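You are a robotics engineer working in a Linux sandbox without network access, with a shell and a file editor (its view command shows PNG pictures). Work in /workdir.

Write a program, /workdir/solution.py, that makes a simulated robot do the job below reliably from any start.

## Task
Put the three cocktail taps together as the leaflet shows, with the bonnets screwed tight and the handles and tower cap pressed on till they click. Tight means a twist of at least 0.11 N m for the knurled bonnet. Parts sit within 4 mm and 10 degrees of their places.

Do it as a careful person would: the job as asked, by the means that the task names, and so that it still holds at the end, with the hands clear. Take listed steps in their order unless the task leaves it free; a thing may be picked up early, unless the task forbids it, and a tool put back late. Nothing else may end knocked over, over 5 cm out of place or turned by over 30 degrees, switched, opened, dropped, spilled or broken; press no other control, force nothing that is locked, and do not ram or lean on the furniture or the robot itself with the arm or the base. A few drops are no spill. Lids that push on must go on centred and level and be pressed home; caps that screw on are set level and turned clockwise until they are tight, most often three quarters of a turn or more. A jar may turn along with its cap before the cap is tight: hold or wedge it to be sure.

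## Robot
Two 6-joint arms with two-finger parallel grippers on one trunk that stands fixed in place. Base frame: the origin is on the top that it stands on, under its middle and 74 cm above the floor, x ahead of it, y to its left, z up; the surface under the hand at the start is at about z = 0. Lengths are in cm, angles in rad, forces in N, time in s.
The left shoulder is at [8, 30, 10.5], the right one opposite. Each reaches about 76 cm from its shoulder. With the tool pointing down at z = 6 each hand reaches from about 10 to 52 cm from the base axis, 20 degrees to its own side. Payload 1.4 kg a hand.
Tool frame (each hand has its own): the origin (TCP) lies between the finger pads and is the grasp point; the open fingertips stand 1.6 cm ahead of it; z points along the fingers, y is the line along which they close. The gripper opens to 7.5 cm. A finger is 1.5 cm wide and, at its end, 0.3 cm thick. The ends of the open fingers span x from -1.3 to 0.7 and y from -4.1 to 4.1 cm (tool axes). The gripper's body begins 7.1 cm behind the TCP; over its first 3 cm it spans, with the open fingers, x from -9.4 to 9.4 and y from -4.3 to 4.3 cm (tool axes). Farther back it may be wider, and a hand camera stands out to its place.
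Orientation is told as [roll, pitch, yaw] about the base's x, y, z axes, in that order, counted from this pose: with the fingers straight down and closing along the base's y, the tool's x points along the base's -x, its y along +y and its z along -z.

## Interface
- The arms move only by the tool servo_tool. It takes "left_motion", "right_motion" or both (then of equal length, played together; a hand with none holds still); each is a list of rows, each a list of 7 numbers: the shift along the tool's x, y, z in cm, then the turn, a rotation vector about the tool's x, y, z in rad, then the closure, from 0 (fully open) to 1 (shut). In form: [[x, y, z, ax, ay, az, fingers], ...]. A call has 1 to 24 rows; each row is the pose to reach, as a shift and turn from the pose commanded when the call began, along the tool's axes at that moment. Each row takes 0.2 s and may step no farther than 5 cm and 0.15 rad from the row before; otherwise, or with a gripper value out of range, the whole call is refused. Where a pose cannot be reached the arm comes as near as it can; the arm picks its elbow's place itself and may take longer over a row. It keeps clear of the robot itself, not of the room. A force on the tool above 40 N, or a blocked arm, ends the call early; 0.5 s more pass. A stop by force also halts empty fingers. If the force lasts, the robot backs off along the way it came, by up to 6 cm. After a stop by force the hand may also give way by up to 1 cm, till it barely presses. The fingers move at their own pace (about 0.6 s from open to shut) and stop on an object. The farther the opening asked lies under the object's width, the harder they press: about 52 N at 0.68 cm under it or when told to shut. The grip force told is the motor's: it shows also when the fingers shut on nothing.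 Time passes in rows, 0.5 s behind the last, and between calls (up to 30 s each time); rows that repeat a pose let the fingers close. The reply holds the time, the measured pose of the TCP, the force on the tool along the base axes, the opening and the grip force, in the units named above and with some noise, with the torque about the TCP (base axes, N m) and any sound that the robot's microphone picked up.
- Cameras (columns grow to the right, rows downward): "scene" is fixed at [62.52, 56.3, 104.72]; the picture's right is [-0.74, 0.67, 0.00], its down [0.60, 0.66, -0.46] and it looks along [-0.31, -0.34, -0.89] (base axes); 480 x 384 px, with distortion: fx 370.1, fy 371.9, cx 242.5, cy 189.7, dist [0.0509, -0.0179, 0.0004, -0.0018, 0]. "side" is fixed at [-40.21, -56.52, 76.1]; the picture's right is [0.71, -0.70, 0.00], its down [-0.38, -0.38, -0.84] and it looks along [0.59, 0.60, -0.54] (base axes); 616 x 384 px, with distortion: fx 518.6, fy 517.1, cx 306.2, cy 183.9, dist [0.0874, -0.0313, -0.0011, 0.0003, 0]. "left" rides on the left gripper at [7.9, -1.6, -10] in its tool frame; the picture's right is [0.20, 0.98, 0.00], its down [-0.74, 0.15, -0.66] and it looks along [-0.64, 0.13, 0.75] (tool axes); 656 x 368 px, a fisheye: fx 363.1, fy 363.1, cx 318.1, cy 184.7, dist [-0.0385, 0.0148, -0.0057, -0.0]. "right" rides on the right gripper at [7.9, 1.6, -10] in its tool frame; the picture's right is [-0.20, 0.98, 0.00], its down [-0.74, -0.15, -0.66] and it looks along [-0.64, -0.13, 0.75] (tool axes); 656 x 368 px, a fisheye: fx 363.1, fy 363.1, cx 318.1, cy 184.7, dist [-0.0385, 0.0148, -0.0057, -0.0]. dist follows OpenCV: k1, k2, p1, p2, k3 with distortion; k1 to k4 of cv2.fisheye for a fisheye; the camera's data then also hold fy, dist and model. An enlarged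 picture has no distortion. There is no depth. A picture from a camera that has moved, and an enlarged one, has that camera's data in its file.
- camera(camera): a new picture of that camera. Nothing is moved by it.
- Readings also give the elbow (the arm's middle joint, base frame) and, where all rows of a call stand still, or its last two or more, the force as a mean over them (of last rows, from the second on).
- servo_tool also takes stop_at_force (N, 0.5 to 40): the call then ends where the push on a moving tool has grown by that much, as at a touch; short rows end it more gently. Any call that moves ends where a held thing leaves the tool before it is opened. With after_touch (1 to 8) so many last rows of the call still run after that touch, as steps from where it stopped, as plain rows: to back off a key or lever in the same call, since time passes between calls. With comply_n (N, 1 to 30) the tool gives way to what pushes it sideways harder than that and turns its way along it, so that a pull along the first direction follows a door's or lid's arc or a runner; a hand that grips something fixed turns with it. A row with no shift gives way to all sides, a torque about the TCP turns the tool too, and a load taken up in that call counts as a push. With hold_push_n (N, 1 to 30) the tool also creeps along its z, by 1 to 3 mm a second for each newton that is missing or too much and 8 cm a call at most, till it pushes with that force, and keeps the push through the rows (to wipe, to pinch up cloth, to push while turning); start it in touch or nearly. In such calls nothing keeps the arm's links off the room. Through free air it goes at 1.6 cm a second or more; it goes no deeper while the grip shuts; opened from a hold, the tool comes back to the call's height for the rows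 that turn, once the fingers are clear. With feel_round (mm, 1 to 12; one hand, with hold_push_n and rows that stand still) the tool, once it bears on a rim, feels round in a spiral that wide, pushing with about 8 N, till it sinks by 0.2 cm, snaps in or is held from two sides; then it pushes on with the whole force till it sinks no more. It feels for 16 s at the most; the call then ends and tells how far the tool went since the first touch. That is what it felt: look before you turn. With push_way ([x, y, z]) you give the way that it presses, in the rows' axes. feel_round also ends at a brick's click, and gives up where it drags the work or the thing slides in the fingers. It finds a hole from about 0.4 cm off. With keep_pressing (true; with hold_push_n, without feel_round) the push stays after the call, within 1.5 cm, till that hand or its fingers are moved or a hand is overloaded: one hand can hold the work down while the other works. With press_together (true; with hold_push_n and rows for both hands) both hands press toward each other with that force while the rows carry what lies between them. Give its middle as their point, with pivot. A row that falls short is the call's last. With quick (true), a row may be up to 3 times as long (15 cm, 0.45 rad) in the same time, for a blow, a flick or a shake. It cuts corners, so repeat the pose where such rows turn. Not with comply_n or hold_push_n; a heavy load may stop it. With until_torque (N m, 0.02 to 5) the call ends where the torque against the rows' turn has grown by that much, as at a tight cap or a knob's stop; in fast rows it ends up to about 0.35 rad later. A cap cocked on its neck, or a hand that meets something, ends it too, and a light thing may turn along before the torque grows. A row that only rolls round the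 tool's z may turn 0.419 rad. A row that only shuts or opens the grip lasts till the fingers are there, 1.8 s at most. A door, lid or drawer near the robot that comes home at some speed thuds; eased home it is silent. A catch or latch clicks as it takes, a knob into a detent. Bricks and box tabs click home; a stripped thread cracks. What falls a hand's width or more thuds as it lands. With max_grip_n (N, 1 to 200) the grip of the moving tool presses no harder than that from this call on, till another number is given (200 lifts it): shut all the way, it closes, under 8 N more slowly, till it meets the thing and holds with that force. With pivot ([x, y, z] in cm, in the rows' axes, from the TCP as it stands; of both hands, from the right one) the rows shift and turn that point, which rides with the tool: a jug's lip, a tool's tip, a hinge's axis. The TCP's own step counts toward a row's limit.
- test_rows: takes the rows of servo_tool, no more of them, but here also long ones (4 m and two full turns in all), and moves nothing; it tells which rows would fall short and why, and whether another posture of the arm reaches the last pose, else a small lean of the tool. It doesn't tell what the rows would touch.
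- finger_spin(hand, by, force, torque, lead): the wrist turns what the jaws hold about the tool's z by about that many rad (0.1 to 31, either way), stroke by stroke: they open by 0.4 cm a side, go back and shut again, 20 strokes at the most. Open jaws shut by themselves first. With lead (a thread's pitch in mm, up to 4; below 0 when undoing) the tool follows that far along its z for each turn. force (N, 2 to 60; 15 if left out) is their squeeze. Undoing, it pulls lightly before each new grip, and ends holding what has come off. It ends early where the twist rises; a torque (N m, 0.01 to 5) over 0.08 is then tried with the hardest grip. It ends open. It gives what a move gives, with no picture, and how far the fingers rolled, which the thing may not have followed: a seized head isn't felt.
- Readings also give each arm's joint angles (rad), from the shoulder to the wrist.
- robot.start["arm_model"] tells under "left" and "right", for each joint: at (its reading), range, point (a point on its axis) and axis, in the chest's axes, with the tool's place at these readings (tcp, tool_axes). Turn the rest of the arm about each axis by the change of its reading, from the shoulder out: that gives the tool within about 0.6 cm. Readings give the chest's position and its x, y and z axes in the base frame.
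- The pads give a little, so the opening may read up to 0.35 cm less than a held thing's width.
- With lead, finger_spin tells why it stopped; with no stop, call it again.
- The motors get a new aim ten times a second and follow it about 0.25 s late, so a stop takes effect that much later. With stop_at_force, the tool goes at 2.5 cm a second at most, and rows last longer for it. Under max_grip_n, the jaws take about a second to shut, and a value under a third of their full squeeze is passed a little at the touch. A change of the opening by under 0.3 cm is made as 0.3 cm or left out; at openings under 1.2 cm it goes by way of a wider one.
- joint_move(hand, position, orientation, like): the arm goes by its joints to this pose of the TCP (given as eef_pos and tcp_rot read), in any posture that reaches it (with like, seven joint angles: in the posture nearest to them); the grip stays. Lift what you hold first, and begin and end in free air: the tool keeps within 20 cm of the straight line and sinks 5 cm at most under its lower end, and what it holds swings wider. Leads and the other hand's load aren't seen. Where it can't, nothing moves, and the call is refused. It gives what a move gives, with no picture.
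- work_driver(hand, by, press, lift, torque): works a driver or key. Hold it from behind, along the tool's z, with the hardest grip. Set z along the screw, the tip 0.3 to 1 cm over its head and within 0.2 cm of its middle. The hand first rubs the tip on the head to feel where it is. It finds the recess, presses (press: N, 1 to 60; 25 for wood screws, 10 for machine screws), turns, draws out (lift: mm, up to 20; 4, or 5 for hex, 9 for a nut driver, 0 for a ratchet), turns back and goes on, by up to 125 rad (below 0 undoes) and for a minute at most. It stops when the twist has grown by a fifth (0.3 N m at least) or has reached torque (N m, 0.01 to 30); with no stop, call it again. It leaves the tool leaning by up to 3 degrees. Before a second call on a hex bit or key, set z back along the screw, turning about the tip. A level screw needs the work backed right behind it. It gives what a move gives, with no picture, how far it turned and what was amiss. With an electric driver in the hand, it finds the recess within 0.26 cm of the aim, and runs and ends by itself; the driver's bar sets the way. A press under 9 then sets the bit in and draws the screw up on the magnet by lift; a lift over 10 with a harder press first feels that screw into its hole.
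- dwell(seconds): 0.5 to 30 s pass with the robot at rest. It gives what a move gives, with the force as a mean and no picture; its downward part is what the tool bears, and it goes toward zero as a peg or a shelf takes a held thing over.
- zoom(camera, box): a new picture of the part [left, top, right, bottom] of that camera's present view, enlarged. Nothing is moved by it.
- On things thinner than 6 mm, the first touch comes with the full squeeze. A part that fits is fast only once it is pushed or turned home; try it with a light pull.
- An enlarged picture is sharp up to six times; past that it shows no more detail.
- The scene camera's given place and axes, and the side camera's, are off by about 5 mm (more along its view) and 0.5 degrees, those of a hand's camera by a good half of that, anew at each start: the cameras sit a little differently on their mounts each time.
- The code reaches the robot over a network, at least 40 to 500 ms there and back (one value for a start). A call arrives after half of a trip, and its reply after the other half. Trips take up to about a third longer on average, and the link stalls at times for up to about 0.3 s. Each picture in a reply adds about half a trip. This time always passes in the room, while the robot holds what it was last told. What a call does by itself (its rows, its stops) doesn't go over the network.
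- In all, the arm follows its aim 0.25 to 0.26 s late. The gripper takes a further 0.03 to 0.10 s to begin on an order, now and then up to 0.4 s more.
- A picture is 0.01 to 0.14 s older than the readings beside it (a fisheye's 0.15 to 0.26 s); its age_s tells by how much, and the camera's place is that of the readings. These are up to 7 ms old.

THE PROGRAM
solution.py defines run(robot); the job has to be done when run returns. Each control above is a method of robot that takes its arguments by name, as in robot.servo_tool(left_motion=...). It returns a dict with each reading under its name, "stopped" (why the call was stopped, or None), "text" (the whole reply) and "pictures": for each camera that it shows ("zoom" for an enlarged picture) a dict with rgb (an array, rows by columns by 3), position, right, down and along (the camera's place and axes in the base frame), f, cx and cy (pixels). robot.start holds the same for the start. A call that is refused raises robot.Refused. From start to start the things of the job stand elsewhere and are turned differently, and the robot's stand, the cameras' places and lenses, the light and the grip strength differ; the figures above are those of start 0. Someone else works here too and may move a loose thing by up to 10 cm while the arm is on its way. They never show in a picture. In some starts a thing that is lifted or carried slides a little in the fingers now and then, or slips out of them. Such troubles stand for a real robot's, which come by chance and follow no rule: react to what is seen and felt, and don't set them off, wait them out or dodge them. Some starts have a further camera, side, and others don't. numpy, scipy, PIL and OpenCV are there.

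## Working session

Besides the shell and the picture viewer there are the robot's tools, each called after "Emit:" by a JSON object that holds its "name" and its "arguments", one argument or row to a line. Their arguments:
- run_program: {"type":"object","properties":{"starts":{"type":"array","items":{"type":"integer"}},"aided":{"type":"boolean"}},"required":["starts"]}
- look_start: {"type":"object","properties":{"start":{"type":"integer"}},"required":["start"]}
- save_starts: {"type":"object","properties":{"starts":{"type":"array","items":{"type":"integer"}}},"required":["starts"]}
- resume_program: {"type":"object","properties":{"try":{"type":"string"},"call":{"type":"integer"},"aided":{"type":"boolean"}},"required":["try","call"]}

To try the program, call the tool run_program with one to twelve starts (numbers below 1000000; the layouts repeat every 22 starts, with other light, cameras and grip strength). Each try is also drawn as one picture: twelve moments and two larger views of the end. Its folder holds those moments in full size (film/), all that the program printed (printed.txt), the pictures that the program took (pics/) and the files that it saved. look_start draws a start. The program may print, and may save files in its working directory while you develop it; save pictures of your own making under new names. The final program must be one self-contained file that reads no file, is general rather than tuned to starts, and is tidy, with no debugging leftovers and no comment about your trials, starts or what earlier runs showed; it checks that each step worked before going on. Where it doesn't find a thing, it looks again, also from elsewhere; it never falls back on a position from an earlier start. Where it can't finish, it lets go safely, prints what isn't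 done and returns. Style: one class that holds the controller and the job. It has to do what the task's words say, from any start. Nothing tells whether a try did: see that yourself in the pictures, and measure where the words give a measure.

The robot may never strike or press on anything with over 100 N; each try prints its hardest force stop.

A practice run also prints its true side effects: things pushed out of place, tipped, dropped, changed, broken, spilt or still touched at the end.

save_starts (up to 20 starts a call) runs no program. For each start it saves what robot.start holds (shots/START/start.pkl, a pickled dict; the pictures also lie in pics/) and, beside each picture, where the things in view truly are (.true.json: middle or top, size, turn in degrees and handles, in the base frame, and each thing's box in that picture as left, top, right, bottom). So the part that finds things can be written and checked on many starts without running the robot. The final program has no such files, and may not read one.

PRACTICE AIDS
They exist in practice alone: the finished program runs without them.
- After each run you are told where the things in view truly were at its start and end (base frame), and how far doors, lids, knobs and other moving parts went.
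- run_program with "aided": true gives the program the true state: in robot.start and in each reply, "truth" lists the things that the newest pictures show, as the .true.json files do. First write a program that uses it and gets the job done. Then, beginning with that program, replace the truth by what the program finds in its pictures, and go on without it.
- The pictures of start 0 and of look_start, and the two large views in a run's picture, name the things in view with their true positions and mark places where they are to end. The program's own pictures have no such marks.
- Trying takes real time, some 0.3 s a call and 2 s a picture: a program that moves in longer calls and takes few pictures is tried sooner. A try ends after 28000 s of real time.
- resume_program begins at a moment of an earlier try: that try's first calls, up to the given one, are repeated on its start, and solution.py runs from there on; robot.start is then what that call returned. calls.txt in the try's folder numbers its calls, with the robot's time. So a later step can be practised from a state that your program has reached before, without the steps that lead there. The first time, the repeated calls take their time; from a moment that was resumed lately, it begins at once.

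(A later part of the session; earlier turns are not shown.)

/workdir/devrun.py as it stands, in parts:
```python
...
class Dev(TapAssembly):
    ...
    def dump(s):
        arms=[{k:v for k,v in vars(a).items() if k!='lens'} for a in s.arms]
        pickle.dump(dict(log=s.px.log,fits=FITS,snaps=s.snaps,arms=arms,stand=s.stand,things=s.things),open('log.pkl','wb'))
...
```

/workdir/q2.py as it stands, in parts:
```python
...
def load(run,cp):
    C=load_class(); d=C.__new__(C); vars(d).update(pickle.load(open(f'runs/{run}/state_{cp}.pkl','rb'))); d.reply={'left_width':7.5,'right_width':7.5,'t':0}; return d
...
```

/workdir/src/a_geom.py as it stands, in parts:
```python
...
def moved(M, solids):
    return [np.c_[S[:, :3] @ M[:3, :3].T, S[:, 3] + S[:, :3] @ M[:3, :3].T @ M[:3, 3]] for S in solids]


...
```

View /workdir/view/b.png

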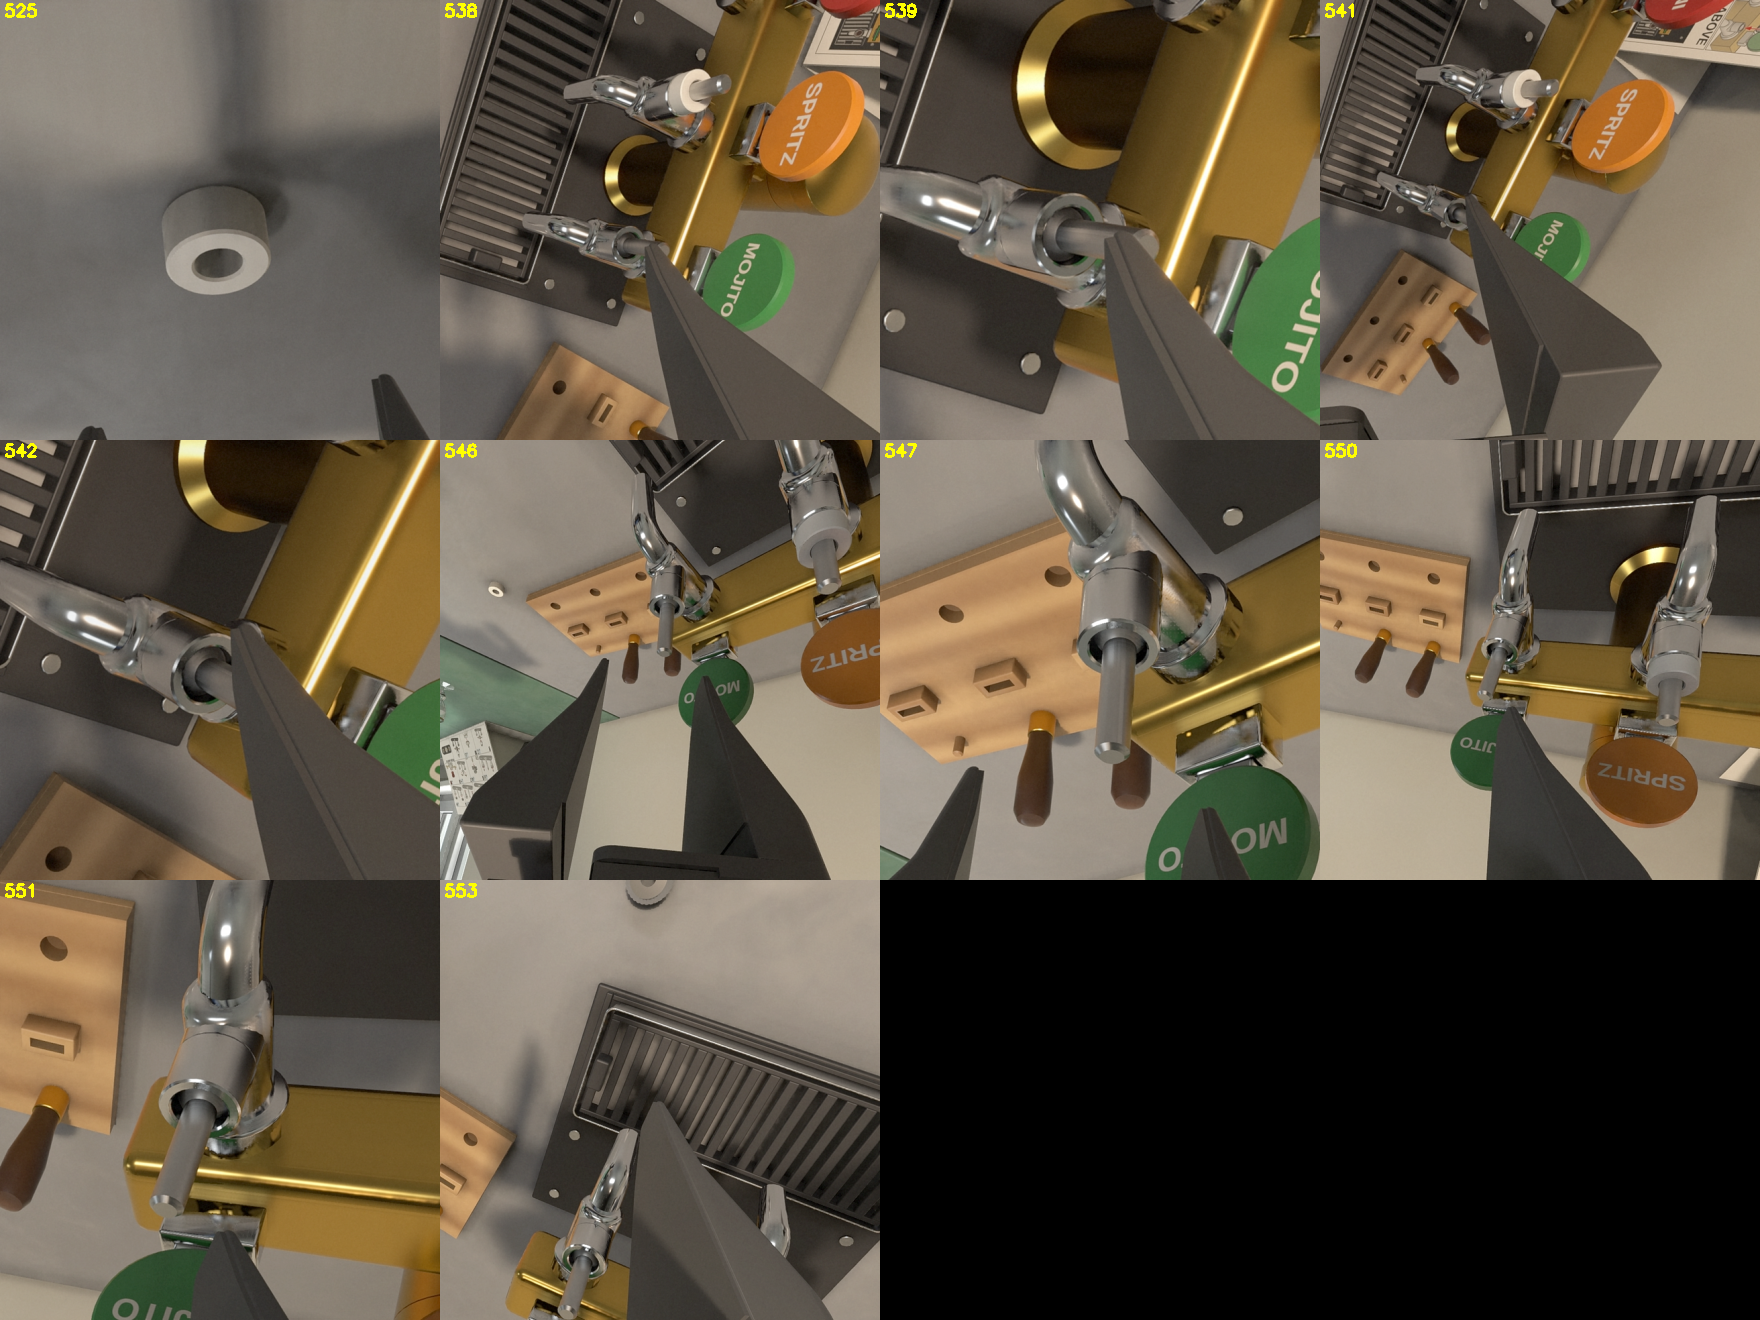

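View /workdir/view/a.png

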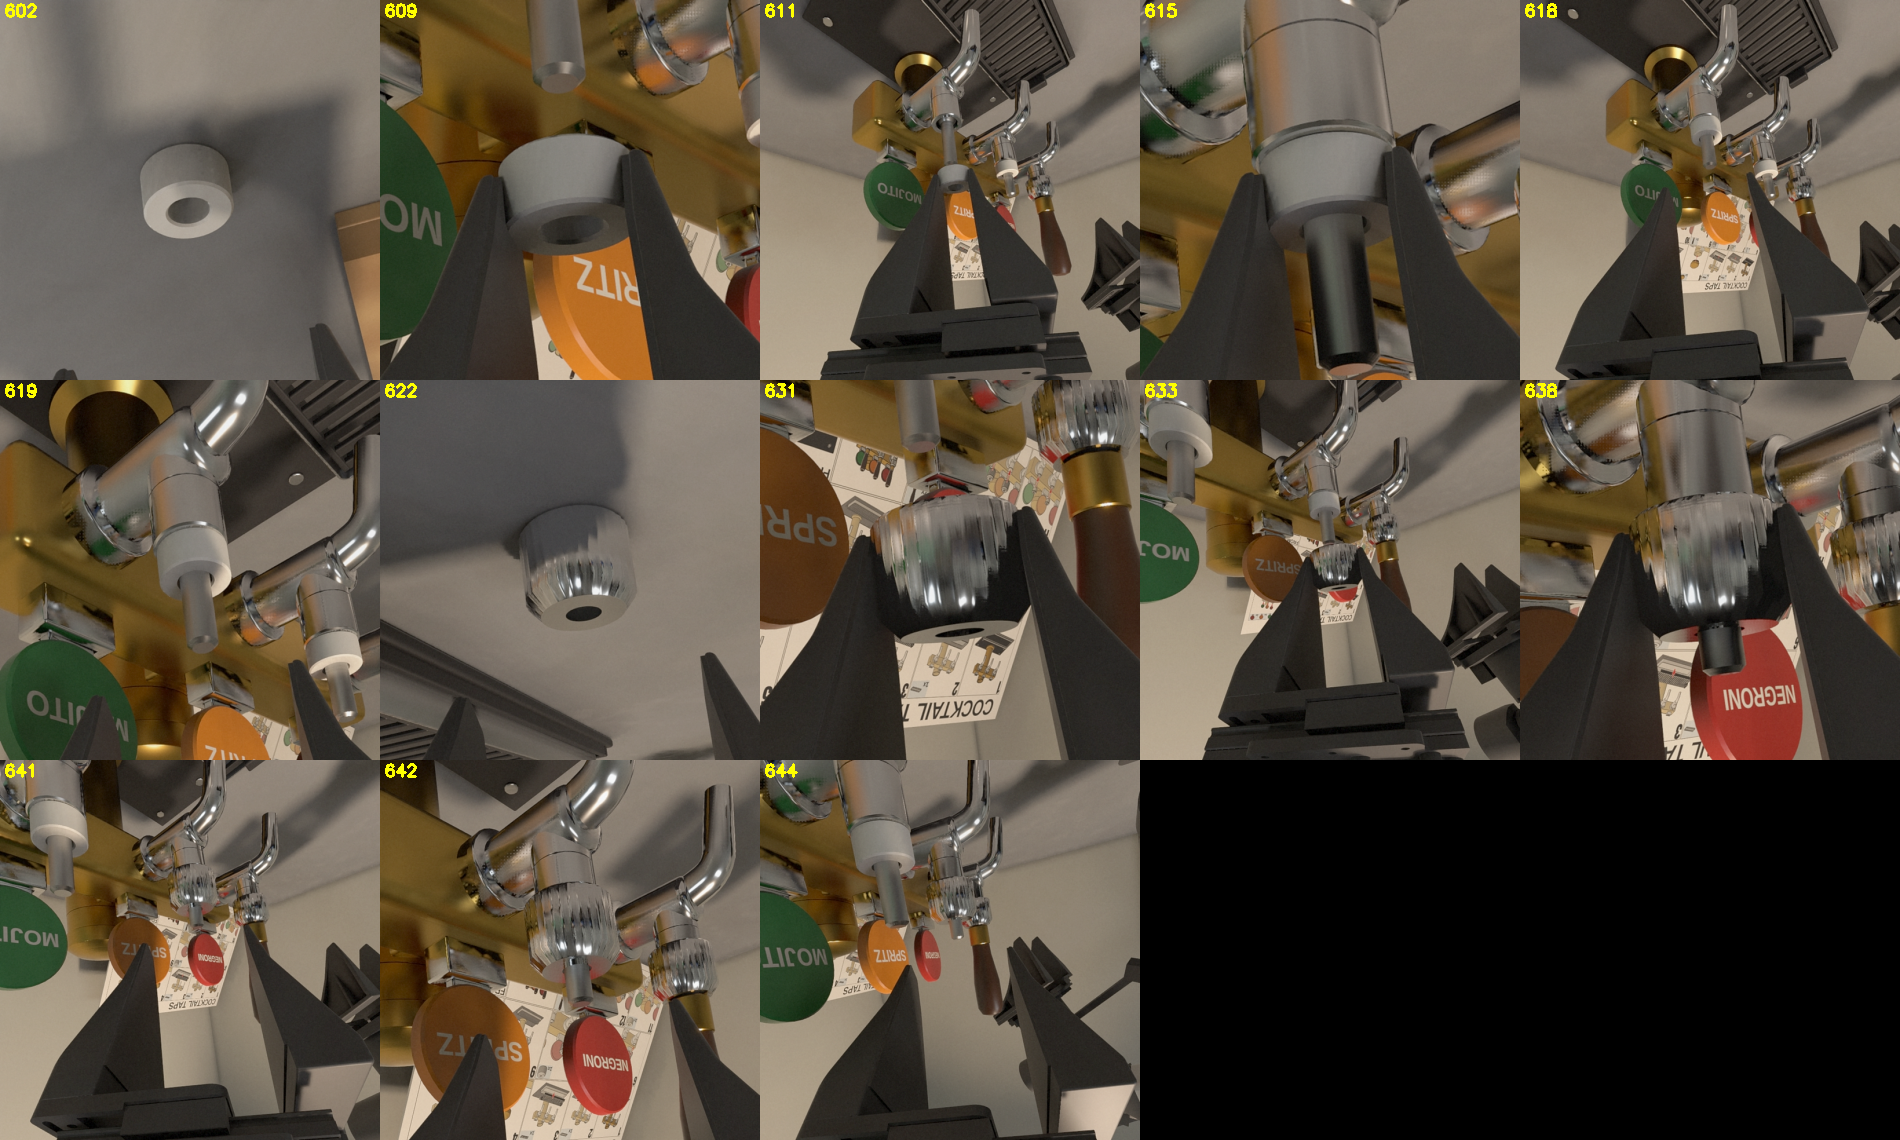

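```bash
cd /workdir && cat src/b_vision.py; cat devrun.py; cat q2.py
```

```text
# ---------------------------------------------------------------- shapes and their edges

def shape(solids=(), lines=(), soft=(), rings=(), cones=(), paint=()):
    """lines: (a, b); soft: lines that look sharp only from afar; rings: (middle, axis, r, the normals (outward,
    along) of the two faces that meet there); cones, seen by their outline: (a, b, ra, rb); paint: (colour, point)."""
    return Record(solids=list(solids), lines=list(lines), soft=list(soft), rings=list(rings), cones=list(cones),
                  paint=list(paint), disc=None, pitch=0)


def joined(*parts):
    """One shape of several (pose, shape)."""
    whole = shape()
    for M, s in parts:
        whole.solids += moved(M, s.solids)
        whole.lines += [apply(M, ends) for ends in s.lines]
        whole.rings += [(apply(M, c), M[:3, :3] @ axis, *rest) for c, axis, *rest in s.rings]
        whole.cones += [(apply(M, a), apply(M, b), ra, rb) for a, b, ra, rb in s.cones]
        whole.paint += [(colour, apply(M, p)) for colour, p in s.paint]
    return whole


def lathe(profile, paint=()):
    """A shape turned about z. Its profile of (r, z) runs up the outside and in over the top."""
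    profile = np.array(profile, float)
    normals = np.diff(profile, axis=0)[:, ::-1] * [1, -1]
    normals /= norm(normals, axis=1, keepdims=True)
    rising = [(a, b) for a, b in zip(profile, profile[1:]) if b[1] > a[1]]
    return shape(solids=[cone(*a, *b) for a, b in rising],
                 rings=[(Z * z, Z, r, (m, n))
                        for (r, z), m, n in zip(profile[1:], normals, normals[1:]) if m @ n < 0.87],
                 cones=[(Z * a[1], Z * b[1], a[0], b[0]) for a, b in rising], paint=paint)


def ring(middle, r):
    return middle, Z, r, ((0, 1), (0, 1))


def frame(x0, x1, y0, y1, z):
    corners = [(x0, y0, z), (x1, y0, z), (x1, y1, z), (x0, y1, z)]
    return list(zip(corners, corners[1:] + corners[:1]))


def walls(a, b, thickness, height):
    """The four walls of a box that reaches a and b from its middle."""
    return [block((x, -b, 0), (x + thickness, b, height)) for x in (a - thickness, -a)] \
        + [block((-a, y, 0), (a, y + thickness, height)) for y in (b - thickness, -b)]


def rounded(lo, hi, r):
    """A block with rounded edges."""
    B = block(lo, hi)
    bevels = [np.r_[B[i, :3] + B[j, :3], B[i, 3] + B[j, 3] - 0.6 * r] * 0.5 ** 0.5
              for i in range(6) for j in range(i) if i % 3 != j % 3]
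    corners = list(product(*zip(np.add(lo, r), np.subtract(hi, r))))
    return shape(solids=[np.vstack([B] + bevels)],
                 cones=[(a, b, r, r) for a, b in product(corners, corners)
                        if a < b and np.not_equal(a, b).sum() == 1])


def edges(s, eye, step):
    """Points along the shape's edges and outlines as seen from eye, and their directions."""
    lines = np.reshape(s.lines + (s.soft if norm(eye) > 45 else []), (-1, 2, 3))
    if s.cones:
        a, b, ra, rb = (np.array(v, float).reshape(len(v), -1) for v in zip(*s.cones))
        length = norm(b - a, axis=1, keepdims=True)
        d = (b - a) / length
        height = ((eye - a) * d).sum(1, keepdims=True)
        u = eye - a - height * d
        far = norm(u, axis=1, keepdims=True) + 1e-9
        c = (ra + (rb - ra) * height / length) / far
        for k in (1, -1):
            w = (c * u + k * np.sqrt(np.maximum(1 - c * c, 0)) * np.cross(d, u)) / far
            lines = np.vstack([lines, np.stack([a + ra * w, b + rb * w], 1)[np.abs(c[:, 0]) < 0.98]])

    def spread(lengths):
        n = np.maximum(np.round(lengths / step), 1).astype(int)
        i = np.repeat(np.arange(len(n)), n)
        return i, ((np.arange(len(i)) - (np.cumsum(n) - n)[i] + 0.5) / n[i])[:, None]

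    d = lines[:, 1] - lines[:, 0]
    i, t = spread(norm(d, axis=1))
    points, ways = lines[i, 0] + t * d[i], d[i]
    if s.rings:
        middle, axis, r, faces = (np.array(v, float) for v in zip(*s.rings))
        u = np.cross(axis, Y)
        u /= norm(u, axis=1, keepdims=True)
        i, t = spread(2 * np.pi * r)
        out = np.cos(2 * np.pi * t) * u[i] + np.sin(2 * np.pi * t) * np.cross(axis, u)[i]
        rim = middle[i] + r[i, None] * out
        facing = (faces[i] @ np.stack([out, axis[i]], 1) @ (eye - rim)[..., None]).max((1, 2)) > 0
        points, ways = np.vstack([points, rim[facing]]), np.vstack([ways, np.cross(axis[i], out)[facing]])
    return points, ways / norm(ways, axis=1, keepdims=True)


def hull(s, step):
    """Points all over the shape."""
    return np.vstack([edges(s, eye, step)[0] for eye in ((50, 0, 40), (0, -50, -40))] + [c[:2] for c in s.cones])


def toppled(s, angle):
    """The pose of a shape that is tipped over by an angle and lies on the table."""
    return shift(z=-apply(turn(1, angle), hull(s, 0.2))[:, 2].min()) @ turn(1, angle)


# ---------------------------------------------------------------- pictures

def make_view(picture):
    """A pinhole picture with the camera's pose in the base frame."""
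    C = shift(*picture["position"])
    C[:3, :3] = Rotation.from_matrix(np.array([picture[k] for k in ("right", "down", "along")]).T).as_matrix()
    rgb = cv2.GaussianBlur(np.ascontiguousarray(picture["rgb"]).astype(np.float32), (0, 0), 0.6)
    return Record(rgb=rgb, tone=np.sqrt(rgb + 4), f=picture["f"], middle=np.array([picture["cx"], picture["cy"]]),
                  size=np.array(rgb.shape[1::-1]), pose=C, screens=[], maps={})


def project(view, points):
    return view.middle + view.f * points[..., :2] / np.maximum(points[..., 2:], 1e-3)


def shows(view, points):
    """Which points of the world show in a view."""
    Q = apply(inv(view.pose), points)
    uv = project(view, Q)
    ok = (Q[:, 2] > 5) & ((uv > 0) & (uv < view.size)).all(1)
    ok[ok] = ~hidden(points[ok], view.pose[:3, 3], view.screens)
    return ok


def outline(s, M, view, spacing, clip=True):
    """The shape's edge points that show in the view: in its own frame, in the camera's,
    in pixels, and their normals in the picture."""
    N = inv(view.pose) @ M
    eye = inv(N)[:3, 3]
    P, D = edges(s, eye, spacing * norm(eye) / view.f)
    Q = apply(N, P)
    uv = project(view, Q)
    ok = Q[:, 2] > 2
    if clip:
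        ok &= ((uv > 3) & (uv < view.size - 4)).all(1)
    ok[ok] = ~hidden(P[ok], eye, s.solids + moved(inv(M), view.screens))
    tangent = project(view, Q[ok] + 0.01 * D[ok] @ N[:3, :3].T) - uv[ok]
    tangent /= norm(tangent, axis=1, keepdims=True) + 1e-12
    return P[ok], Q[ok], uv[ok], tangent[:, ::-1] * [1, -1]


def edge_peaks(view, uv, normal, reach):
    """Offsets along the normals at which the picture has edges, and their weights."""
    k = np.arange(-reach - 1, reach + 1.01, 0.5)
    across = uv[:, None] + k[None, :, None] * normal[:, None]
    profile = 0
    for t in range(-2, 3):
        at = (across + t * (normal[:, ::-1] * [1, -1])[:, None]).astype(np.float32)
        profile = profile + cv2.remap(view.tone, at, None, cv2.INTER_LINEAR, borderMode=cv2.BORDER_REPLICATE) / 5
    slope = norm(profile[:, 2:] - profile[:, :-2], axis=2)
    a, b, c = slope[:, :-2], slope[:, 1:-1], slope[:, 2:]
    peak = (b > a) & (b >= c) & (b > 0.12)
    offset = k[2:-2] + 0.25 * (a - c) / np.where(peak, a - 2 * b + c, -1e9)
    return offset, np.where(peak, b * b / (b * b + 0.25), 0)


def fit(s, M, views, spread, widths=(6, 3, 1.5, 0.8), pivot=np.eye(4), expected=None):
    """Moves a shape from pose M till its edges lie on those of the pictures. spread tells how far it may
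    shift and turn about the pivot, from M or from where it is expected. Gives the pose, the share of
    the edges that was found, and how firmly the pictures fix the pose (an information matrix)."""
    prior = np.diag(np.square(2.0 / np.array(spread)))
    origin = inv((M if expected is None else expected) @ pivot)
    for width in widths:
        rows = []
        for view in views:
            P, Q, uv, normal = outline(s, M, view, 5)
            if len(P):
                g = view.f / Q[:, 2:] * np.c_[normal, -(normal * Q[:, :2]).sum(1) / Q[:, 2]]
                g = g @ (inv(view.pose) @ M @ pivot)[:3, :3]
                rows.append((np.c_[g, np.cross(apply(inv(pivot), P), g)],
                             *edge_peaks(view, uv, normal, int(3 * width + 2))))
        if sum(len(r[0]) for r in rows) < 12:
            return Record(pose=M, match=0.0, info=np.zeros((6, 6)), count=0)
        J, offset, weight = (np.vstack(v) for v in zip(*rows))
        so_far, x = untwist(origin @ M @ pivot), np.zeros(6)
        for _ in range(8):
            near = weight * np.exp(-0.5 * ((offset - (J @ x)[:, None]) / width) ** 2)
            total = near.sum(1)
            found = total / (total + 0.15)
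            info = J.T @ (J * found[:, None])
            x = np.linalg.solve(info + prior * width,
                                J.T @ ((near * offset).sum(1) / (total + 0.15)) - width * prior @ so_far)
        M = M @ pivot @ twist(x) @ inv(pivot)
    return Record(pose=M, match=found.mean(), info=info / 4, count=len(found))


def edge_maps(view, radius):
    """For eight directions, how much more than usual an edge runs that way within radius of each pixel."""
    if "edges" not in view.maps:
        gx, gy = (cv2.Sobel(view.tone, -1, *d) / 8 for d in ((1, 0), (0, 1)))
        xx, xy, yy = (cv2.GaussianBlur(v.sum(2), (0, 0), 1) for v in (gx * gx, gx * gy, gy * gy))
        across = [xx * np.cos(a) ** 2 + xy * np.sin(2 * a) + yy * np.sin(a) ** 2 for a in np.arange(8) * np.pi / 8]
        view.maps["edges"] = [np.maximum(v - 4 * (xx + yy - v), 0) / (xx + yy + 0.12) for v in across]
    if radius not in view.maps:
        disc = cv2.getStructuringElement(cv2.MORPH_ELLIPSE, (2 * radius + 1,) * 2)
        maps = np.array([cv2.GaussianBlur(cv2.dilate(m, disc), (0, 0), 0.5 * radius + 0.3)
                         for m in view.maps["edges"]])
        usual = cv2.blur(maps.mean(0), (8 * radius + 9,) * 2)
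        view.maps[radius] = np.pad(maps - usual, ((0, 0), (1, 1), (1, 1))).astype(np.float16)
    return view.maps[radius]


def colour_map(view, colour):
    """How much each pixel looks like the colour, from 0 to 1."""
    if "hues" not in view.maps:
        rgb = view.rgb + 6
        light = rgb.sum(2)
        grey = np.median((rgb / light[..., None])[::4, ::4].reshape(-1, 3), 0)
        r, g, b = np.moveaxis(rgb / np.clip(grey, (0.32, 0.32, 0.26), (0.41, 0.345, 0.35)), 2, 0)
        small = cv2.resize(light / 3, None, fx=0.125, fy=0.125, interpolation=cv2.INTER_AREA)
        around = cv2.resize(cv2.medianBlur(small.clip(0, 255).astype(np.uint8), 41), light.shape[::-1]) + 1.0
        view.maps["hues"] = (r - b) / (r + b), (r - g) / (r + g), light / 3 / around
    if colour not in view.maps:
        warm, red, bright = view.maps["hues"]

        def rise(v, lo, hi):
            return np.clip((v - lo) / (hi - lo), 0, 1)

        view.maps[colour] = np.pad({
            "brass": lambda: rise(warm, 0.12, 0.3) * rise(red, 0.24, 0.16) * rise(red, -0.04, 0.02),
            "wood": lambda: rise(warm, 0.08, 0.18) * rise(red, 0.02, 0.07) * rise(red, 0.3, 0.22),
            "red": lambda: rise(red, 0.3, 0.4),
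            "orange": lambda: rise(warm, 0.3, 0.45) * rise(red, 0.1, 0.16) * rise(red, 0.4, 0.32),
            "brown": lambda: rise(warm, 0.08, 0.16) * rise(red, 0.03, 0.08) * rise(bright, 0.9, 0.55),
            "green": lambda: rise(red, -0.12, -0.22),
            "dark": lambda: rise(bright, 0.85, 0.6) * rise(warm, 0.25, 0.15),
            "white": lambda: rise(bright, 1.15, 1.4) * rise(warm, 0.2, 0.1)}[colour](), 1)
    return view.maps[colour]


def pixels(view, points, offsets):
    """Rows and columns, in a map with a border, of camera points shifted by each of the offsets."""
    uv = project(view, points + (offsets @ view.pose[:3, :3])[:, None])
    uv = np.clip(uv + 1.5, 0, view.size + 1).astype(int)
    return uv[..., 1], uv[..., 0]


def painted(s, M, view, offsets=np.zeros((1, 3))):
    """How well the picture has the shape's colours at pose M shifted by each of the offsets."""
    if not s.paint:
        return np.zeros(len(offsets))
    colours, P = (np.array(v) for v in zip(*s.paint))
    N = inv(view.pose) @ M
    shown = ~hidden(P, inv(N)[:3, 3], s.solids + moved(inv(M), view.screens), 0.25)
    kinds = set(colours[shown])
    return sum((colour_map(view, c)[pixels(view, apply(N, P[shown & (colours == c)]), offsets)].mean(1)
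                for c in kinds), np.zeros(len(offsets))) / max(len(kinds), 1)


def scores(s, M, views, offsets, step):
    """How well the shape fits the pictures at pose M shifted by each of the offsets, which lie step apart."""
    total = np.zeros(len(offsets))
    for view in views:
        P, Q, _, normal = outline(s, M, view, 5, clip=False)
        if len(P) < 6:
            continue
        few = slice(None, None, 1 + len(P) // 200)
        radius = int(2 ** np.clip(np.round(np.log2(0.5 * step * view.f / norm(Q.mean(0)))), 0, 4))
        way = np.round(np.arctan2(normal[few, 1], normal[few, 0]) / (np.pi / 8)).astype(int) % 8
        total += edge_maps(view, radius)[(way, *pixels(view, Q[few], offsets))].mean(1, dtype=np.float32)
        total += 0.3 * painted(s, M, view, offsets)
    return total


def square(half, step):
    steps = np.arange(-round(half / step), round(half / step) + 1) * step
    return np.array([(x, y, 0.0) for x in steps for y in steps])


def search(s, poses, views, offsets, step, count=1, apart=3.0, allowed=None, mark=0 * X):
    """The best places of a shape, shifted from any of the poses by any of the offsets: (score, place, pose)."""
    table = np.array([scores(s, M, views, offsets, step) for M in poses])
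    places = np.array([apply(M, mark) + offsets for M in poses])
    if allowed:
        table[~allowed(places.reshape(-1, 3)).reshape(table.shape)] = -9
    found = []
    while len(found) < count and table.max() > -9:
        i, j = np.unravel_index(table.argmax(), table.shape)
        found.append((table[i, j], shift(*offsets[j]) @ poses[i], poses[i]))
        table[norm(places - places[i, j], axis=2) < apart] = -9
    return found


def evidence(seen):
    return (seen.match - 0.45) * seen.count


def on_edge(view, uv, normal, width):
    """How surely the picture has an edge through each of the pixels, across its normal."""
    offset, weight = edge_peaks(view, uv, normal, 4)
    total = (weight * np.exp(-0.5 * (offset / width) ** 2)).sum(1)
    return total / (total + 0.15)


def judged(s, seen, view):
    """A fit with how well its colours agree, how much of the shape shows, and the share of its edges
    that are its own: that are found, and do not run on past its ends like those of something longer."""
    whole = len(outline(s, seen.pose, altered(view, screens=[]), 5, clip=False)[0])
    _, Q, uv, normal = outline(s, seen.pose, view, 5)
    own = 0.0
    if len(uv) > 11:
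        tangent, past = normal[:, ::-1] * [1, -1], 0.3 * view.f / norm(Q.mean(0))
        along = tangent @ uv.T - (tangent * uv).sum(1, keepdims=True)
        onward = [on_edge(view, uv + tangent * far[:, None], normal, 1.5)
                  for far in (along.max(1) + past, along.min(1) - past)]
        own = (on_edge(view, uv, normal, 0.9) * (1 - np.maximum(*onward))).mean()
    return altered(seen, paint=painted(s, seen.pose, view)[0], share=seen.count / max(whole, 1), own=own, view=view)


def track(s, poses, view, reach, spread, pivot, level=False, roll=0):
    """Fits a shape that lies within reach of one of the poses, the likeliest first, shifted level or across the view.
    A row of bars also fits some bars off, and a disc however it is turned: that is tried by up to roll degrees."""
    ray = (poses[0] @ pivot)[:3, 3] - view.pose[:3, 3]
    scale = view.f / norm(ray)
    step = max(reach / 14, 3 / scale)
    offsets = square(reach, step)
    if not level:
        across = np.cross(ray, view.pose[:3, 0])
        offsets = offsets[:, :2] @ [v / norm(v) for v in (across, np.cross(ray, across))]
    starts = search(s, poses, [view], offsets, step, 3, 2.5 * step) + [(0, pose, pose) for pose in poses[:4]]
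    widths = np.geomspace(0.9 * step * scale, 0.9, 6)
    seen = max((fit(s, M, [view], spread, widths, pivot, pose) for _, M, pose in starts), key=evidence)
    twins = [shift(y=k * s.pitch) for k in range(-3, 4) if s.pitch]
    if s.disc is not None and roll:
        twins, pivot = [s.disc @ turn(2, a * DEG) @ inv(s.disc) for a in range(-roll, roll + 1, 4)], s.disc
    seen = max((fit(s, seen.pose @ twin, [view], [0.15] * 3 + [0.02, 0.03, 0.05],
                    np.geomspace(0.06 * scale + 1, 0.9, 4), pivot) for twin in twins), key=evidence, default=seen)
    return judged(s, seen, view)

import pickle,time,traceback
np.set_printoptions(suppress=True,precision=2,linewidth=200)
class Proxy:
    def __init__(s,r): s.r=r; s.start=r.start; s.Refused=r.Refused; s.log=[]; s.n=0
    def __getattr__(s,name):
        def f(**kw):
            r=getattr(s.r,name)(**kw); s.n+=1
            s.log.append((s.n,name,kw,{k:v for k,v in r.items() if k!='pictures'})); return r
        return f
_fit=fit; FITS=[]
def fit(s,M,views,*a,**k):
    r=_fit(s,M,views,*a,**k)
    FITS.append(dict(n=getattr(views[0],'n',None),s=s,M0=M,M=r.pose,match=r.match,count=r.count,C=views[0].pose.copy(),screens=views[0].screens,who=sys._getframe(1).f_code.co_name)); return r
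_track=track
def track(s,poses,view,*a,**k):
    n=len(FITS); r=_track(s,poses,view,*a,**k); del FITS[n:]; who=sys._getframe(1).f_code.co_name
    if who=='<genexpr>': return r
    FITS.append(dict(n=getattr(view,'n',None),s=s,M0=poses[0],M=r.pose,match=r.match,count=r.count,C=view.pose.copy(),screens=view.screens,who=who))
    M0=poses[0]@a[2]; M=r.pose@a[2]
    if DEV and who not in('inspect','<genexpr>'): DEV[0].say(who,'match',r.match,r.count,'sh',r.share,'moved mm',((M[:3,3]-M0[:3,3])*10).round(1),'deg',(untwist(M@inv(M0))[3:]/DEG).round(1))
    return r
import sys
DEV=[]; STATE=None
class Dev(TapAssembly):
    def __init__(s,robot):
        s.px=Proxy(robot); s.out=open('log.txt','w'); s.snaps=[]; s.t0=time.time()
        if STATE:
            import glob
            f=glob.glob('/workdir/runs/%s*/state_%d.pkl'%STATE)[0]
            s.doubts=[]; vars(s).update(pickle.load(open(f,'rb'))); [(vars(t).setdefault('searches',0),vars(t).setdefault('move',None)) for t in s.things]; s.robot=s.px; s.px.n=STATE[1]; s.call('dwell',seconds=.5)
        else: super().__init__(s.px)
    def truth(s,name):
        T=[t for t in next(e[3]['truth'] for e in s.px.log[::-1] if e[3].get('truth')) if name in t['name']]
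        return [(s.stand@shift(*t['centre'][:2],t['foot_top_z'][0])@turn(2,(t['yaw']+90)*DEG),t) for t in T]
    drop=False; carrying=None
    def travel(s,arm,goal):
        s.carrying=arm if arm.held else None
        try: super().travel(arm,goal)
        finally: s.carrying=None
    def shove(s,thing,goal):
        t=time.time(); s.say('SHOVE',thing.kind,thing.pose[:3,3]); super().shove(thing,goal); s.say('shoved',thing.pose[:3,3],heading(thing.pose)/DEG,round(time.time()-t),*s.tr(thing))
    def find_again(s,thing):
        t=time.time(); s.say('FIND',thing.kind)
        try: super().find_again(thing)
        finally: s.say('FOUND' if not thing.lost else 'NOTFOUND',thing.kind,round(time.time()-t),*(() if thing.pose is None else (apply(inv(s.stand),middle_of(thing.kind,thing.pose)),'tilt',np.arccos(thing.pose[2,2])/DEG,*s.tr(thing))))
    def call(s,name,**kw):
        if s.drop and s.carrying and name=='servo_tool':
            arm=s.carrying; key=arm.name+'_motion'; s.drop=False; rows=kw[key]
            k=int(s.random.integers(4,10) if s.random.random()<.75 else s.random.integers(4,max(len(rows)-2,5))); rows=[list(r) for r in rows[:k]]
            for r in rows[-2:]: r[6]=max(0.,1-(arm.held.hold.width+1.5)/7.5)
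            super().call(name,**{key:rows}); s.say('DROP',arm.held.kind,k,s.pose_of(arm.held)[:3,3]); kw={key:[[0.]*6+[1.]]*5}
        r=super().call(name,**kw)
        if name!='zoom':
            r['text']=r['text'].replace('the force on the tool changed by as much as was asked','FORCE').replace("; the commanded pose now lies on the row's line, as far along as the tool got",'')
            x=[l for l in r['text'].split('\n') if not l.startswith(('left_','right_','chest','t:','head','stops so')) and 'joints allow' not in l]
            if x: s.say('   >',{k:v for k,v in kw.items() if 'motion' not in k and k!='push_way'},x)
        return r
    def off(s,arm,pose,tag=''):
        T=s.tool(arm); s.say(tag,'off mm',((T[:3,3]-pose[:3,3])*10).round(1),'deg',(untwist(T@inv(pose))[3:]/DEG).round(1),'F',s.reply[arm.name+'_wrist_force'],'T',s.reply[arm.name+'_ft_torque'],'w',s.reply[arm.name+'_width'],s.reply[arm.name+'_gripper_force'])
    def approach(s,arm,pose,heights,tolerance):
        super().approach(arm,pose,heights,tolerance)
        if len(heights)>1: s.off(arm,shift(z=heights[-1])@pose,'approach')
    def say(s,*a):
        print(f"[{s.px.n} {s.reply['t']:.0f}s]",*[np.round(x,2) if isinstance(x,(float,np.floating)) else x for x in a],file=s.out); s.out.flush()
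    def snap(s,arm,point,half):
        v=super().snap(arm,point,half); v.n=s.px.n
        s.snaps.append(dict(n=v.n,hand=arm.name,joints=v.joints,eye=arm.eye,flaws=arm.flaws,stand=s.stand,held=arm.held and (arm.held.kind,arm.held.grip))); return v
    def zoom(s,*a):
        v=super().zoom(*a); v.n=s.px.n; return v
    def inspect(s,camera,thing,*a):
        r=super().inspect(camera,thing,*a); s.say('INSPECT',thing.kind,camera.name,'sure' if r.sure else 'no','match',r.match,'paint',r.paint,'share',r.share,'own',r.own,'n',r.count,'at',r.pose[:3,3],heading(r.pose)/DEG,'tilt',np.arccos(r.pose[2,2])/DEG); return r
    def tr(s,thing):
        T=next((e[3]['truth'] for e in s.px.log[::-1] if e[3].get('truth')),[]); p=apply(inv(s.stand)@s.pose_of(thing),BOUNDS[thing.kind].mean(0))
        T=[t for t in T if NAMES[next(k for k in NAMES if k in t['name'])]==thing.kind]
        if T: t=min(T,key=lambda t:norm(t['centre']-p)); return 'true',t['centre'],t['foot_top_z'],t['yaw'],t['tilt']
        return ('?',)
    def follow_rack(s,rack):
        a=rack.pose; super().follow_rack(rack)
        if rack.pose is not a: s.say('RACK moved',(rack.pose-a)[:3,3],heading(inv(a)@rack.pose)/DEG)
    def lower(s,arm,pose):
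        s.say('  room',s.freedom(arm,pose[None],arm.held.hold.width,[],[(0,0)],1)[0]); return super().lower(arm,pose)
    def fetch(s,arm,thing,hold):
        s.say('fetch',thing.kind,arm.name,'tilt',np.arccos(-hold.pose[2,2])/DEG,'w',hold.width,hold.out); super().fetch(arm,thing,hold); s.off(arm,s.tool(arm),'lifted')
    def release(s,arm,pose):
        t=arm.held; s.off(arm,pose@inv(t.grip),'release'); s.say('   ',*s.tr(t)); super().release(arm,pose)
    def press_home(s,thing):
        s.pressing=thing
        try: super().press_home(thing)
        finally: s.pressing=None; s.say('pressed',*s.tr(thing))
    def slide(s,arm,goal,*a,**k):
        r=super().slide(arm,goal,*a,**k)
        if k.get('stop_at_force',99)<=10 and arm.held: s.off(arm,goal,'  low'); s.say('       ',*s.tr(arm.held))
        return r
    def shift_aim(s,arm,old,new):
        r=super().shift_aim(arm,old,new); s.say('   push',s.tool(arm)[:3,3],s.tool(arm)[:3,2],s.reply[arm.name+'_wrist_force'],*s.tr(s.pressing)); return r
    def sight_place(s,arm,*a):
        super().sight_place(arm,*a)
        if arm.held and arm.held.kind not in FLAT: s.say('CROSS',arm.held.kind,arm.name,'hand',apply(inv(s.stand)@s.pose_of(arm.held),BOUNDS[arm.held.kind].mean(0)),'z',s.tool(arm)[:2,2],*s.tr(arm.held))
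    def stroke(s,arm,poses,axis):
        r=super().stroke(arm,poses,axis); s.say('   stroke',len(poses),r,s.reply[arm.name+'_ft_torque'],*s.tr(Record(kind='bonnet',pose=shift(*s.tool(arm)[:3,3])))); return r
    def reach_for(s,arm,thing,pose,opening):
        if opening==0: s.say('  prod',arm.name,apply(pose,1.5*Z),'z',pose[:3,2])
        return super().reach_for(arm,thing,pose,opening)
    def route(s,arm,a,b):
        t=time.time(); p=super().route(arm,a,b); L=norm(np.diff(p,axis=0)*LEVERS,axis=1).sum(); D=norm((b-a)*LEVERS)
        if arm.held:
            P=s.frames(arm,spaced(p,3))[6]@arm.held.grip; s.say('carry',arm.held.kind,round(D),round(L),'top',P[:,2,3].max(),'tilt',np.arccos(P[:,2,2].min())/DEG,'cpu',round(time.time()-t,1))
        elif L>D+50 or time.time()-t>8: s.say('detour',arm.name,round(D),round(L),len(p),round(time.time()-t,1))
        return p
    def nudge(s,thing,goal):
        a=thing.pose.copy(); s.say('nudge',goal); r=super().nudge(thing,goal); s.say('nudged',r,(thing.pose-a)[:3,3],heading(inv(a)@thing.pose)/DEG); return r
    def sight_long(s,thing,goal):
        r=super().sight_long(thing,goal); s.say('SEEN',thing.kind,r,thing.pose[:3,3],'up',thing.pose[:2,2]/DEG,'yaw',heading(thing.pose)/DEG,*s.tr(thing)); return r
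    def sight_on_tower(s,arm,thing):
        r=super().sight_on_tower(arm,thing); s.say('SEEN',thing.kind,r,thing.pose[:3,3],(untwist(thing.pose)[3:]/DEG).round(1),'tilt',np.arccos(thing.pose[2,2])/DEG,*s.tr(thing)); return r
    def scan(s,view,thing,count):
        r=super().scan(view,thing,count); s.say('SCAN' if thing.fell else 'scan',view.n,view.camera.name,thing.kind,len(r)); return r
    def report(s,e):
        if type(e) is not RuntimeError: s.say(traceback.format_exc())
        s.say('SETBACK',e,*(s.tr(s.piece) if s.piece else ())); print(s.px.n,e); s.checkpoint('setback')
    def learn(s,arm,view,seen,truly,doubt):
        super().learn(arm,view,seen,truly,doubt); s.say('learn',arm.name,seen.match,untwist(inv(truly)@seen.pose)*np.r_[1,1,1,[1/DEG]*3])
    def dump(s):
        arms=[{k:v for k,v in vars(a).items() if k!='lens'} for a in s.arms]
        pickle.dump(dict(log=s.px.log,fits=FITS,snaps=s.snaps,arms=arms,stand=s.stand,things=s.things),open('log.pkl','wb'))
    def checkpoint(s,tag):
        st={k:v for k,v in vars(s).items() if k not in('robot','px','out','snaps','t0','reply','persist')}
        pickle.dump(st,open(f'state_{s.px.n}.pkl','wb')); s.say('checkpoint',tag,round(time.time()-s.t0))
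def run(robot):
    d=Dev(robot); DEV.append(d)
    try: experiment(d)
    except Exception: d.say(traceback.format_exc()); print(traceback.format_exc()[-600:])
    d.dump(); print('calls',d.px.n,'real',round(time.time()-d.t0))
NAMES={'drip tray':'tray','drip grate':'grate','negroni':'red','spritz':'orange','mojito':'green','lever':'lever','bush':'bush','bonnet':'bonnet','handle':'handle','cap':'cap'}
def tower_truth(d,zmin=15):
    T=next(e[3]['truth'] for e in d.px.log[::-1] if e[3].get('truth'))
    d.say('TRUTH',[(t['name'].split()[-1],t['centre'],t['foot_top_z'],t['yaw'],t['tilt']) for t in T if t['centre'][2]>zmin])
def pick_of(d,kind,i=0): return [t for t in d.things if t.kind==kind and t.pose[2,3]<10][i]
def carry(d,thing,goal):
    arm,hold=d.choose_grip(thing,goal); d.say(thing.kind,arm.name,np.arccos(-hold[2,2])/DEG)
    d.fetch(arm,thing,hold); d.off(arm,d.tool(arm),'lifted'); d.checkpoint('held')
    pose=d.hover(arm,goal); d.checkpoint('over'); return arm,pose
from study3 import *
import glob
def load(run,cp):
    C=load_class(); d=C.__new__(C); vars(d).update(pickle.load(open(f'runs/{run}/state_{cp}.pkl','rb'))); d.reply={'left_width':7.5,'right_width':7.5,'t':0}; return d
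if __name__=='__main__':
  for run in ('044_start97','044_start82'):
    cp=max(int(l.split()[0][1:]) for l in open(f'runs/{run}/log.txt') if 'checkpoint done red' in l)
    d=load(run,cp); t=d.one('orange'); goal=STEPS[3][1][1]; H=PARTS['orange'].holds
    print(run,cp,t.pose[:3,3],heading(t.pose)/DEG,[ (k.kind,k.done) for k in d.things if k.kind in BADGES])
    for arm in d.arms:
        take=d.grips(arm,t,t.pose,H)[0]; put=d.grips(arm,t,goal,H,True)[0]; put2=d.grips(arm,t,goal@turn(2,np.pi),H,True)[0]
        for h,a,b,c in zip(H,take,put,put2):
            if max(a,b,c)>0: print(arm.name,h.width,round(np.arccos(-h.pose[2,2])/DEG),h.pose[:2,2].round(1),'take %.1f put %.1f putrev %.1f cost %.1f'%(a,b,c,h.cost))
    print(name(d.plan(t,goal)))
```

```bash
cd /workdir && sed -n 60,100p dev.py; cat > bu0.py <<'EOF'
from dev import *
import os
out=[]
for run in sorted(glob.glob('/workdir/runs/0[34]*')):
    if not os.path.exists(run+'/log.pkl') or int(run.split('/')[-1][:3])<35: continue
    try: L=pickle.load(open(run+'/log.pkl','rb'))
    except Exception as e: print(run,e); continue
    zs=[e[0] for e in L['log'] if e[1]=='zoom']
    fs=sorted(glob.glob(run+'/pics/*_zoom.png'),key=lambda f:int(f.split('/')[-1].split('_')[0]))[-len(zs):]
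    pic=dict(zip(zs,fs)); fits={f['n']:f for f in L['fits'] if f['who']=='sight_place'}
    W={e[0]:e[3] for e in L['log']}; k=0
    for l in open(run+'/log.txt'):
        m=re.match(r'\[(\d+) \d+s\] SEEN (bush|lever) (True|False) \[([^\]]*)\]',l)
        if m and int(m[1])-1 in fits and int(m[1]) in pic:
            n=int(m[1]); f=fits[n-1]; p=np.array(m[4].split(),float)
            out.append(dict(run=run.split('/')[-1],n=n,kind=m[2],ok=m[3],p=p,file=pic[n],C=inv(f['M'])@f['C'],screens=moved(inv(f['M']),f['screens']),line=l.strip())); k+=1
    print(run,k,flush=True)
pickle.dump(out,open('bu.pkl','wb')); print(len(out),sum(o['kind']=='bush' for o in out))
EOF
OMP_NUM_THREADS=1 python3 bu0.py 2>&1 | tail -50
```

```text
    for a in yaws:
        for dd in depths:
            N=shift(*(d*dd))@M@turn(2,a*DEG); sc=scores(s,N,[v],off,step); i=sc.argmax()
            if sc[i]>best[0]: best=(sc[i],shift(*off[i])@N)
    return best[1]
def handview(e,mount=np.eye(4)):
    h=e['h']; v=make_view(e['pic']); F=base_of(h)@read_pose(e['read'],h); v.pose=F@mount@inv(F)@v.pose; v.screens=moved(F,fingers(e['read'][h+'_width']).solids); v.tool=F; return v
def load_class():
    exec(subst(''.join(open(f).read() for f in sorted(glob.glob('/workdir/src/[d-z]*.py'))),params()),globals()); return TapAssembly
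def lastrun(): return sorted(glob.glob('/workdir/runs/*'))[-1]
def state(run,n):
    T=load_class(); d=T.__new__(T); vars(d).update(pickle.load(open(glob.glob('/workdir/runs/%03d_*/state_%d.pkl'%(run,n))[0],'rb'))); [setattr(a,'name',a.hand) for a in d.arms if hasattr(a,'hand')]; return d
def loadpic(f):
    j=json.load(open(f[:-4]+'.json')); j['rgb']=cv2.imread(f)[:,:,::-1]; return make_view(j)
def runpics(run):
    L=pickle.load(open(run+'/log.pkl','rb')); zs=[e[0] for e in L['log'] if e[1]=='zoom']
    return L,dict(zip(zs,sorted(glob.glob(run+'/pics/*_zoom.png'),key=lambda f:int(f.split('/')[-1].split('_')[0]))[-len(zs):]))
def laststate(run):
    T=load_class(); d=T.__new__(T); f=max(glob.glob(run+'/state_*.pkl'),key=lambda f:int(f.split('_')[-1][:-4])); vars(d).update(pickle.load(open(f,'rb'))); return d
def replay(d,L,P,n,but=()):
    """the view of call n, situated as things are in d"""
    v=loadpic(P[n]); v.n=n; d.reply=[e[3] for e in L['log'] if e[0]<=n and 't' in e[3]][-1]
    for a in d.arms: a.read=read_pose(d.reply,a.name)
    sn=next((s for s in L['snaps'] if s['n']==n),None)
    if sn: v.arm=next(a for a in d.arms if a.name==sn['hand']); v.arm.read=sn['told']@inv(v.arm.mount); v.joints=d.joints(v.arm)
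    else: v.pose=next(c for c in d.cameras if c.name==next(e[2]['camera'] for e in L['log'] if e[0]==n)).pose
    return d.situate(v,but)
KINDS={'drip tray':'tray','drip grate':'grate','negroni badge':'red','spritz badge':'orange','mojito badge':'green','valve lever':'lever','nylon bush':'bush','knurled bonnet':'bonnet','tap handle':'handle','tower cap':'cap'}
def truths(S,stand,L=None):
    T={}
    for ts in [json.load(open(f))['things'] for f in glob.glob(f'/workdir/shots/{S}/pics/*.true.json')]+([e[3].get('truth') or [] for e in L['log']] if L else []):
        for t in ts: T[(t['name'],round(t['centre'][0]),round(t['centre'][1]))]=t
    out=[Record(kind=KINDS[t['name']],pose=stand@shift(*t['centre'][:2],t['foot_top_z'][0])@turn(2,(t['yaw']+90)*DEG)) for t in T.values()]
    red=next(t for t in out if t.kind=='red'); return out+[Record(kind='rack',pose=levelled(red.pose,0))]
def endstate(run):
    """state at the end of a run"""
    if isinstance(run,str) and '/' not in run: run='/workdir/runs/'+run
    d=laststate(run); L=pickle.load(open(run+'/log.pkl','rb')); d.things=L['things']; d.stand=L['stand']
    for a,s in zip(d.arms,L['arms']): vars(a).update(s)
    d.reply=[e[3] for e in L['log'] if 't' in e[3]][-1]; return d,L
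/workdir/runs/035_start45 0
/workdir/runs/035_start46 0
/workdir/runs/035_start48 0
/workdir/runs/035_start50 0
/workdir/runs/035_start51 0
/workdir/runs/035_start52 0
/workdir/runs/035_start53 0
/workdir/runs/035_start54 0
/workdir/runs/035_start55 0
/workdir/runs/035_start56 0
/workdir/runs/035_start57 0
/workdir/runs/035_start58 0
/workdir/runs/036_start47 6
/workdir/runs/036_start67 6
/workdir/runs/036_start68 6
/workdir/runs/036_start79 0
/workdir/runs/037_start76 2
/workdir/runs/037_start79 6
/workdir/runs/038_start76 0
/workdir/runs/039_start88 0
/workdir/runs/039_start92 0
/workdir/runs/040_start88 5
/workdir/runs/040_start92 6
/workdir/runs/042_start60 0
/workdir/runs/042_start75 0
/workdir/runs/043_start60 0
/workdir/runs/043_start75 0
/workdir/runs/044_start82 6
/workdir/runs/044_start97 6
/workdir/runs/045_start112 6
/workdir/runs/045_start123 6
/workdir/runs/045_start20 6
/workdir/runs/045_start21 6
/workdir/runs/046_start104 6
/workdir/runs/046_start119 2
/workdir/runs/046_start131 6
/workdir/runs/046_start143 6
/workdir/runs/047_start119 4
97 48
```

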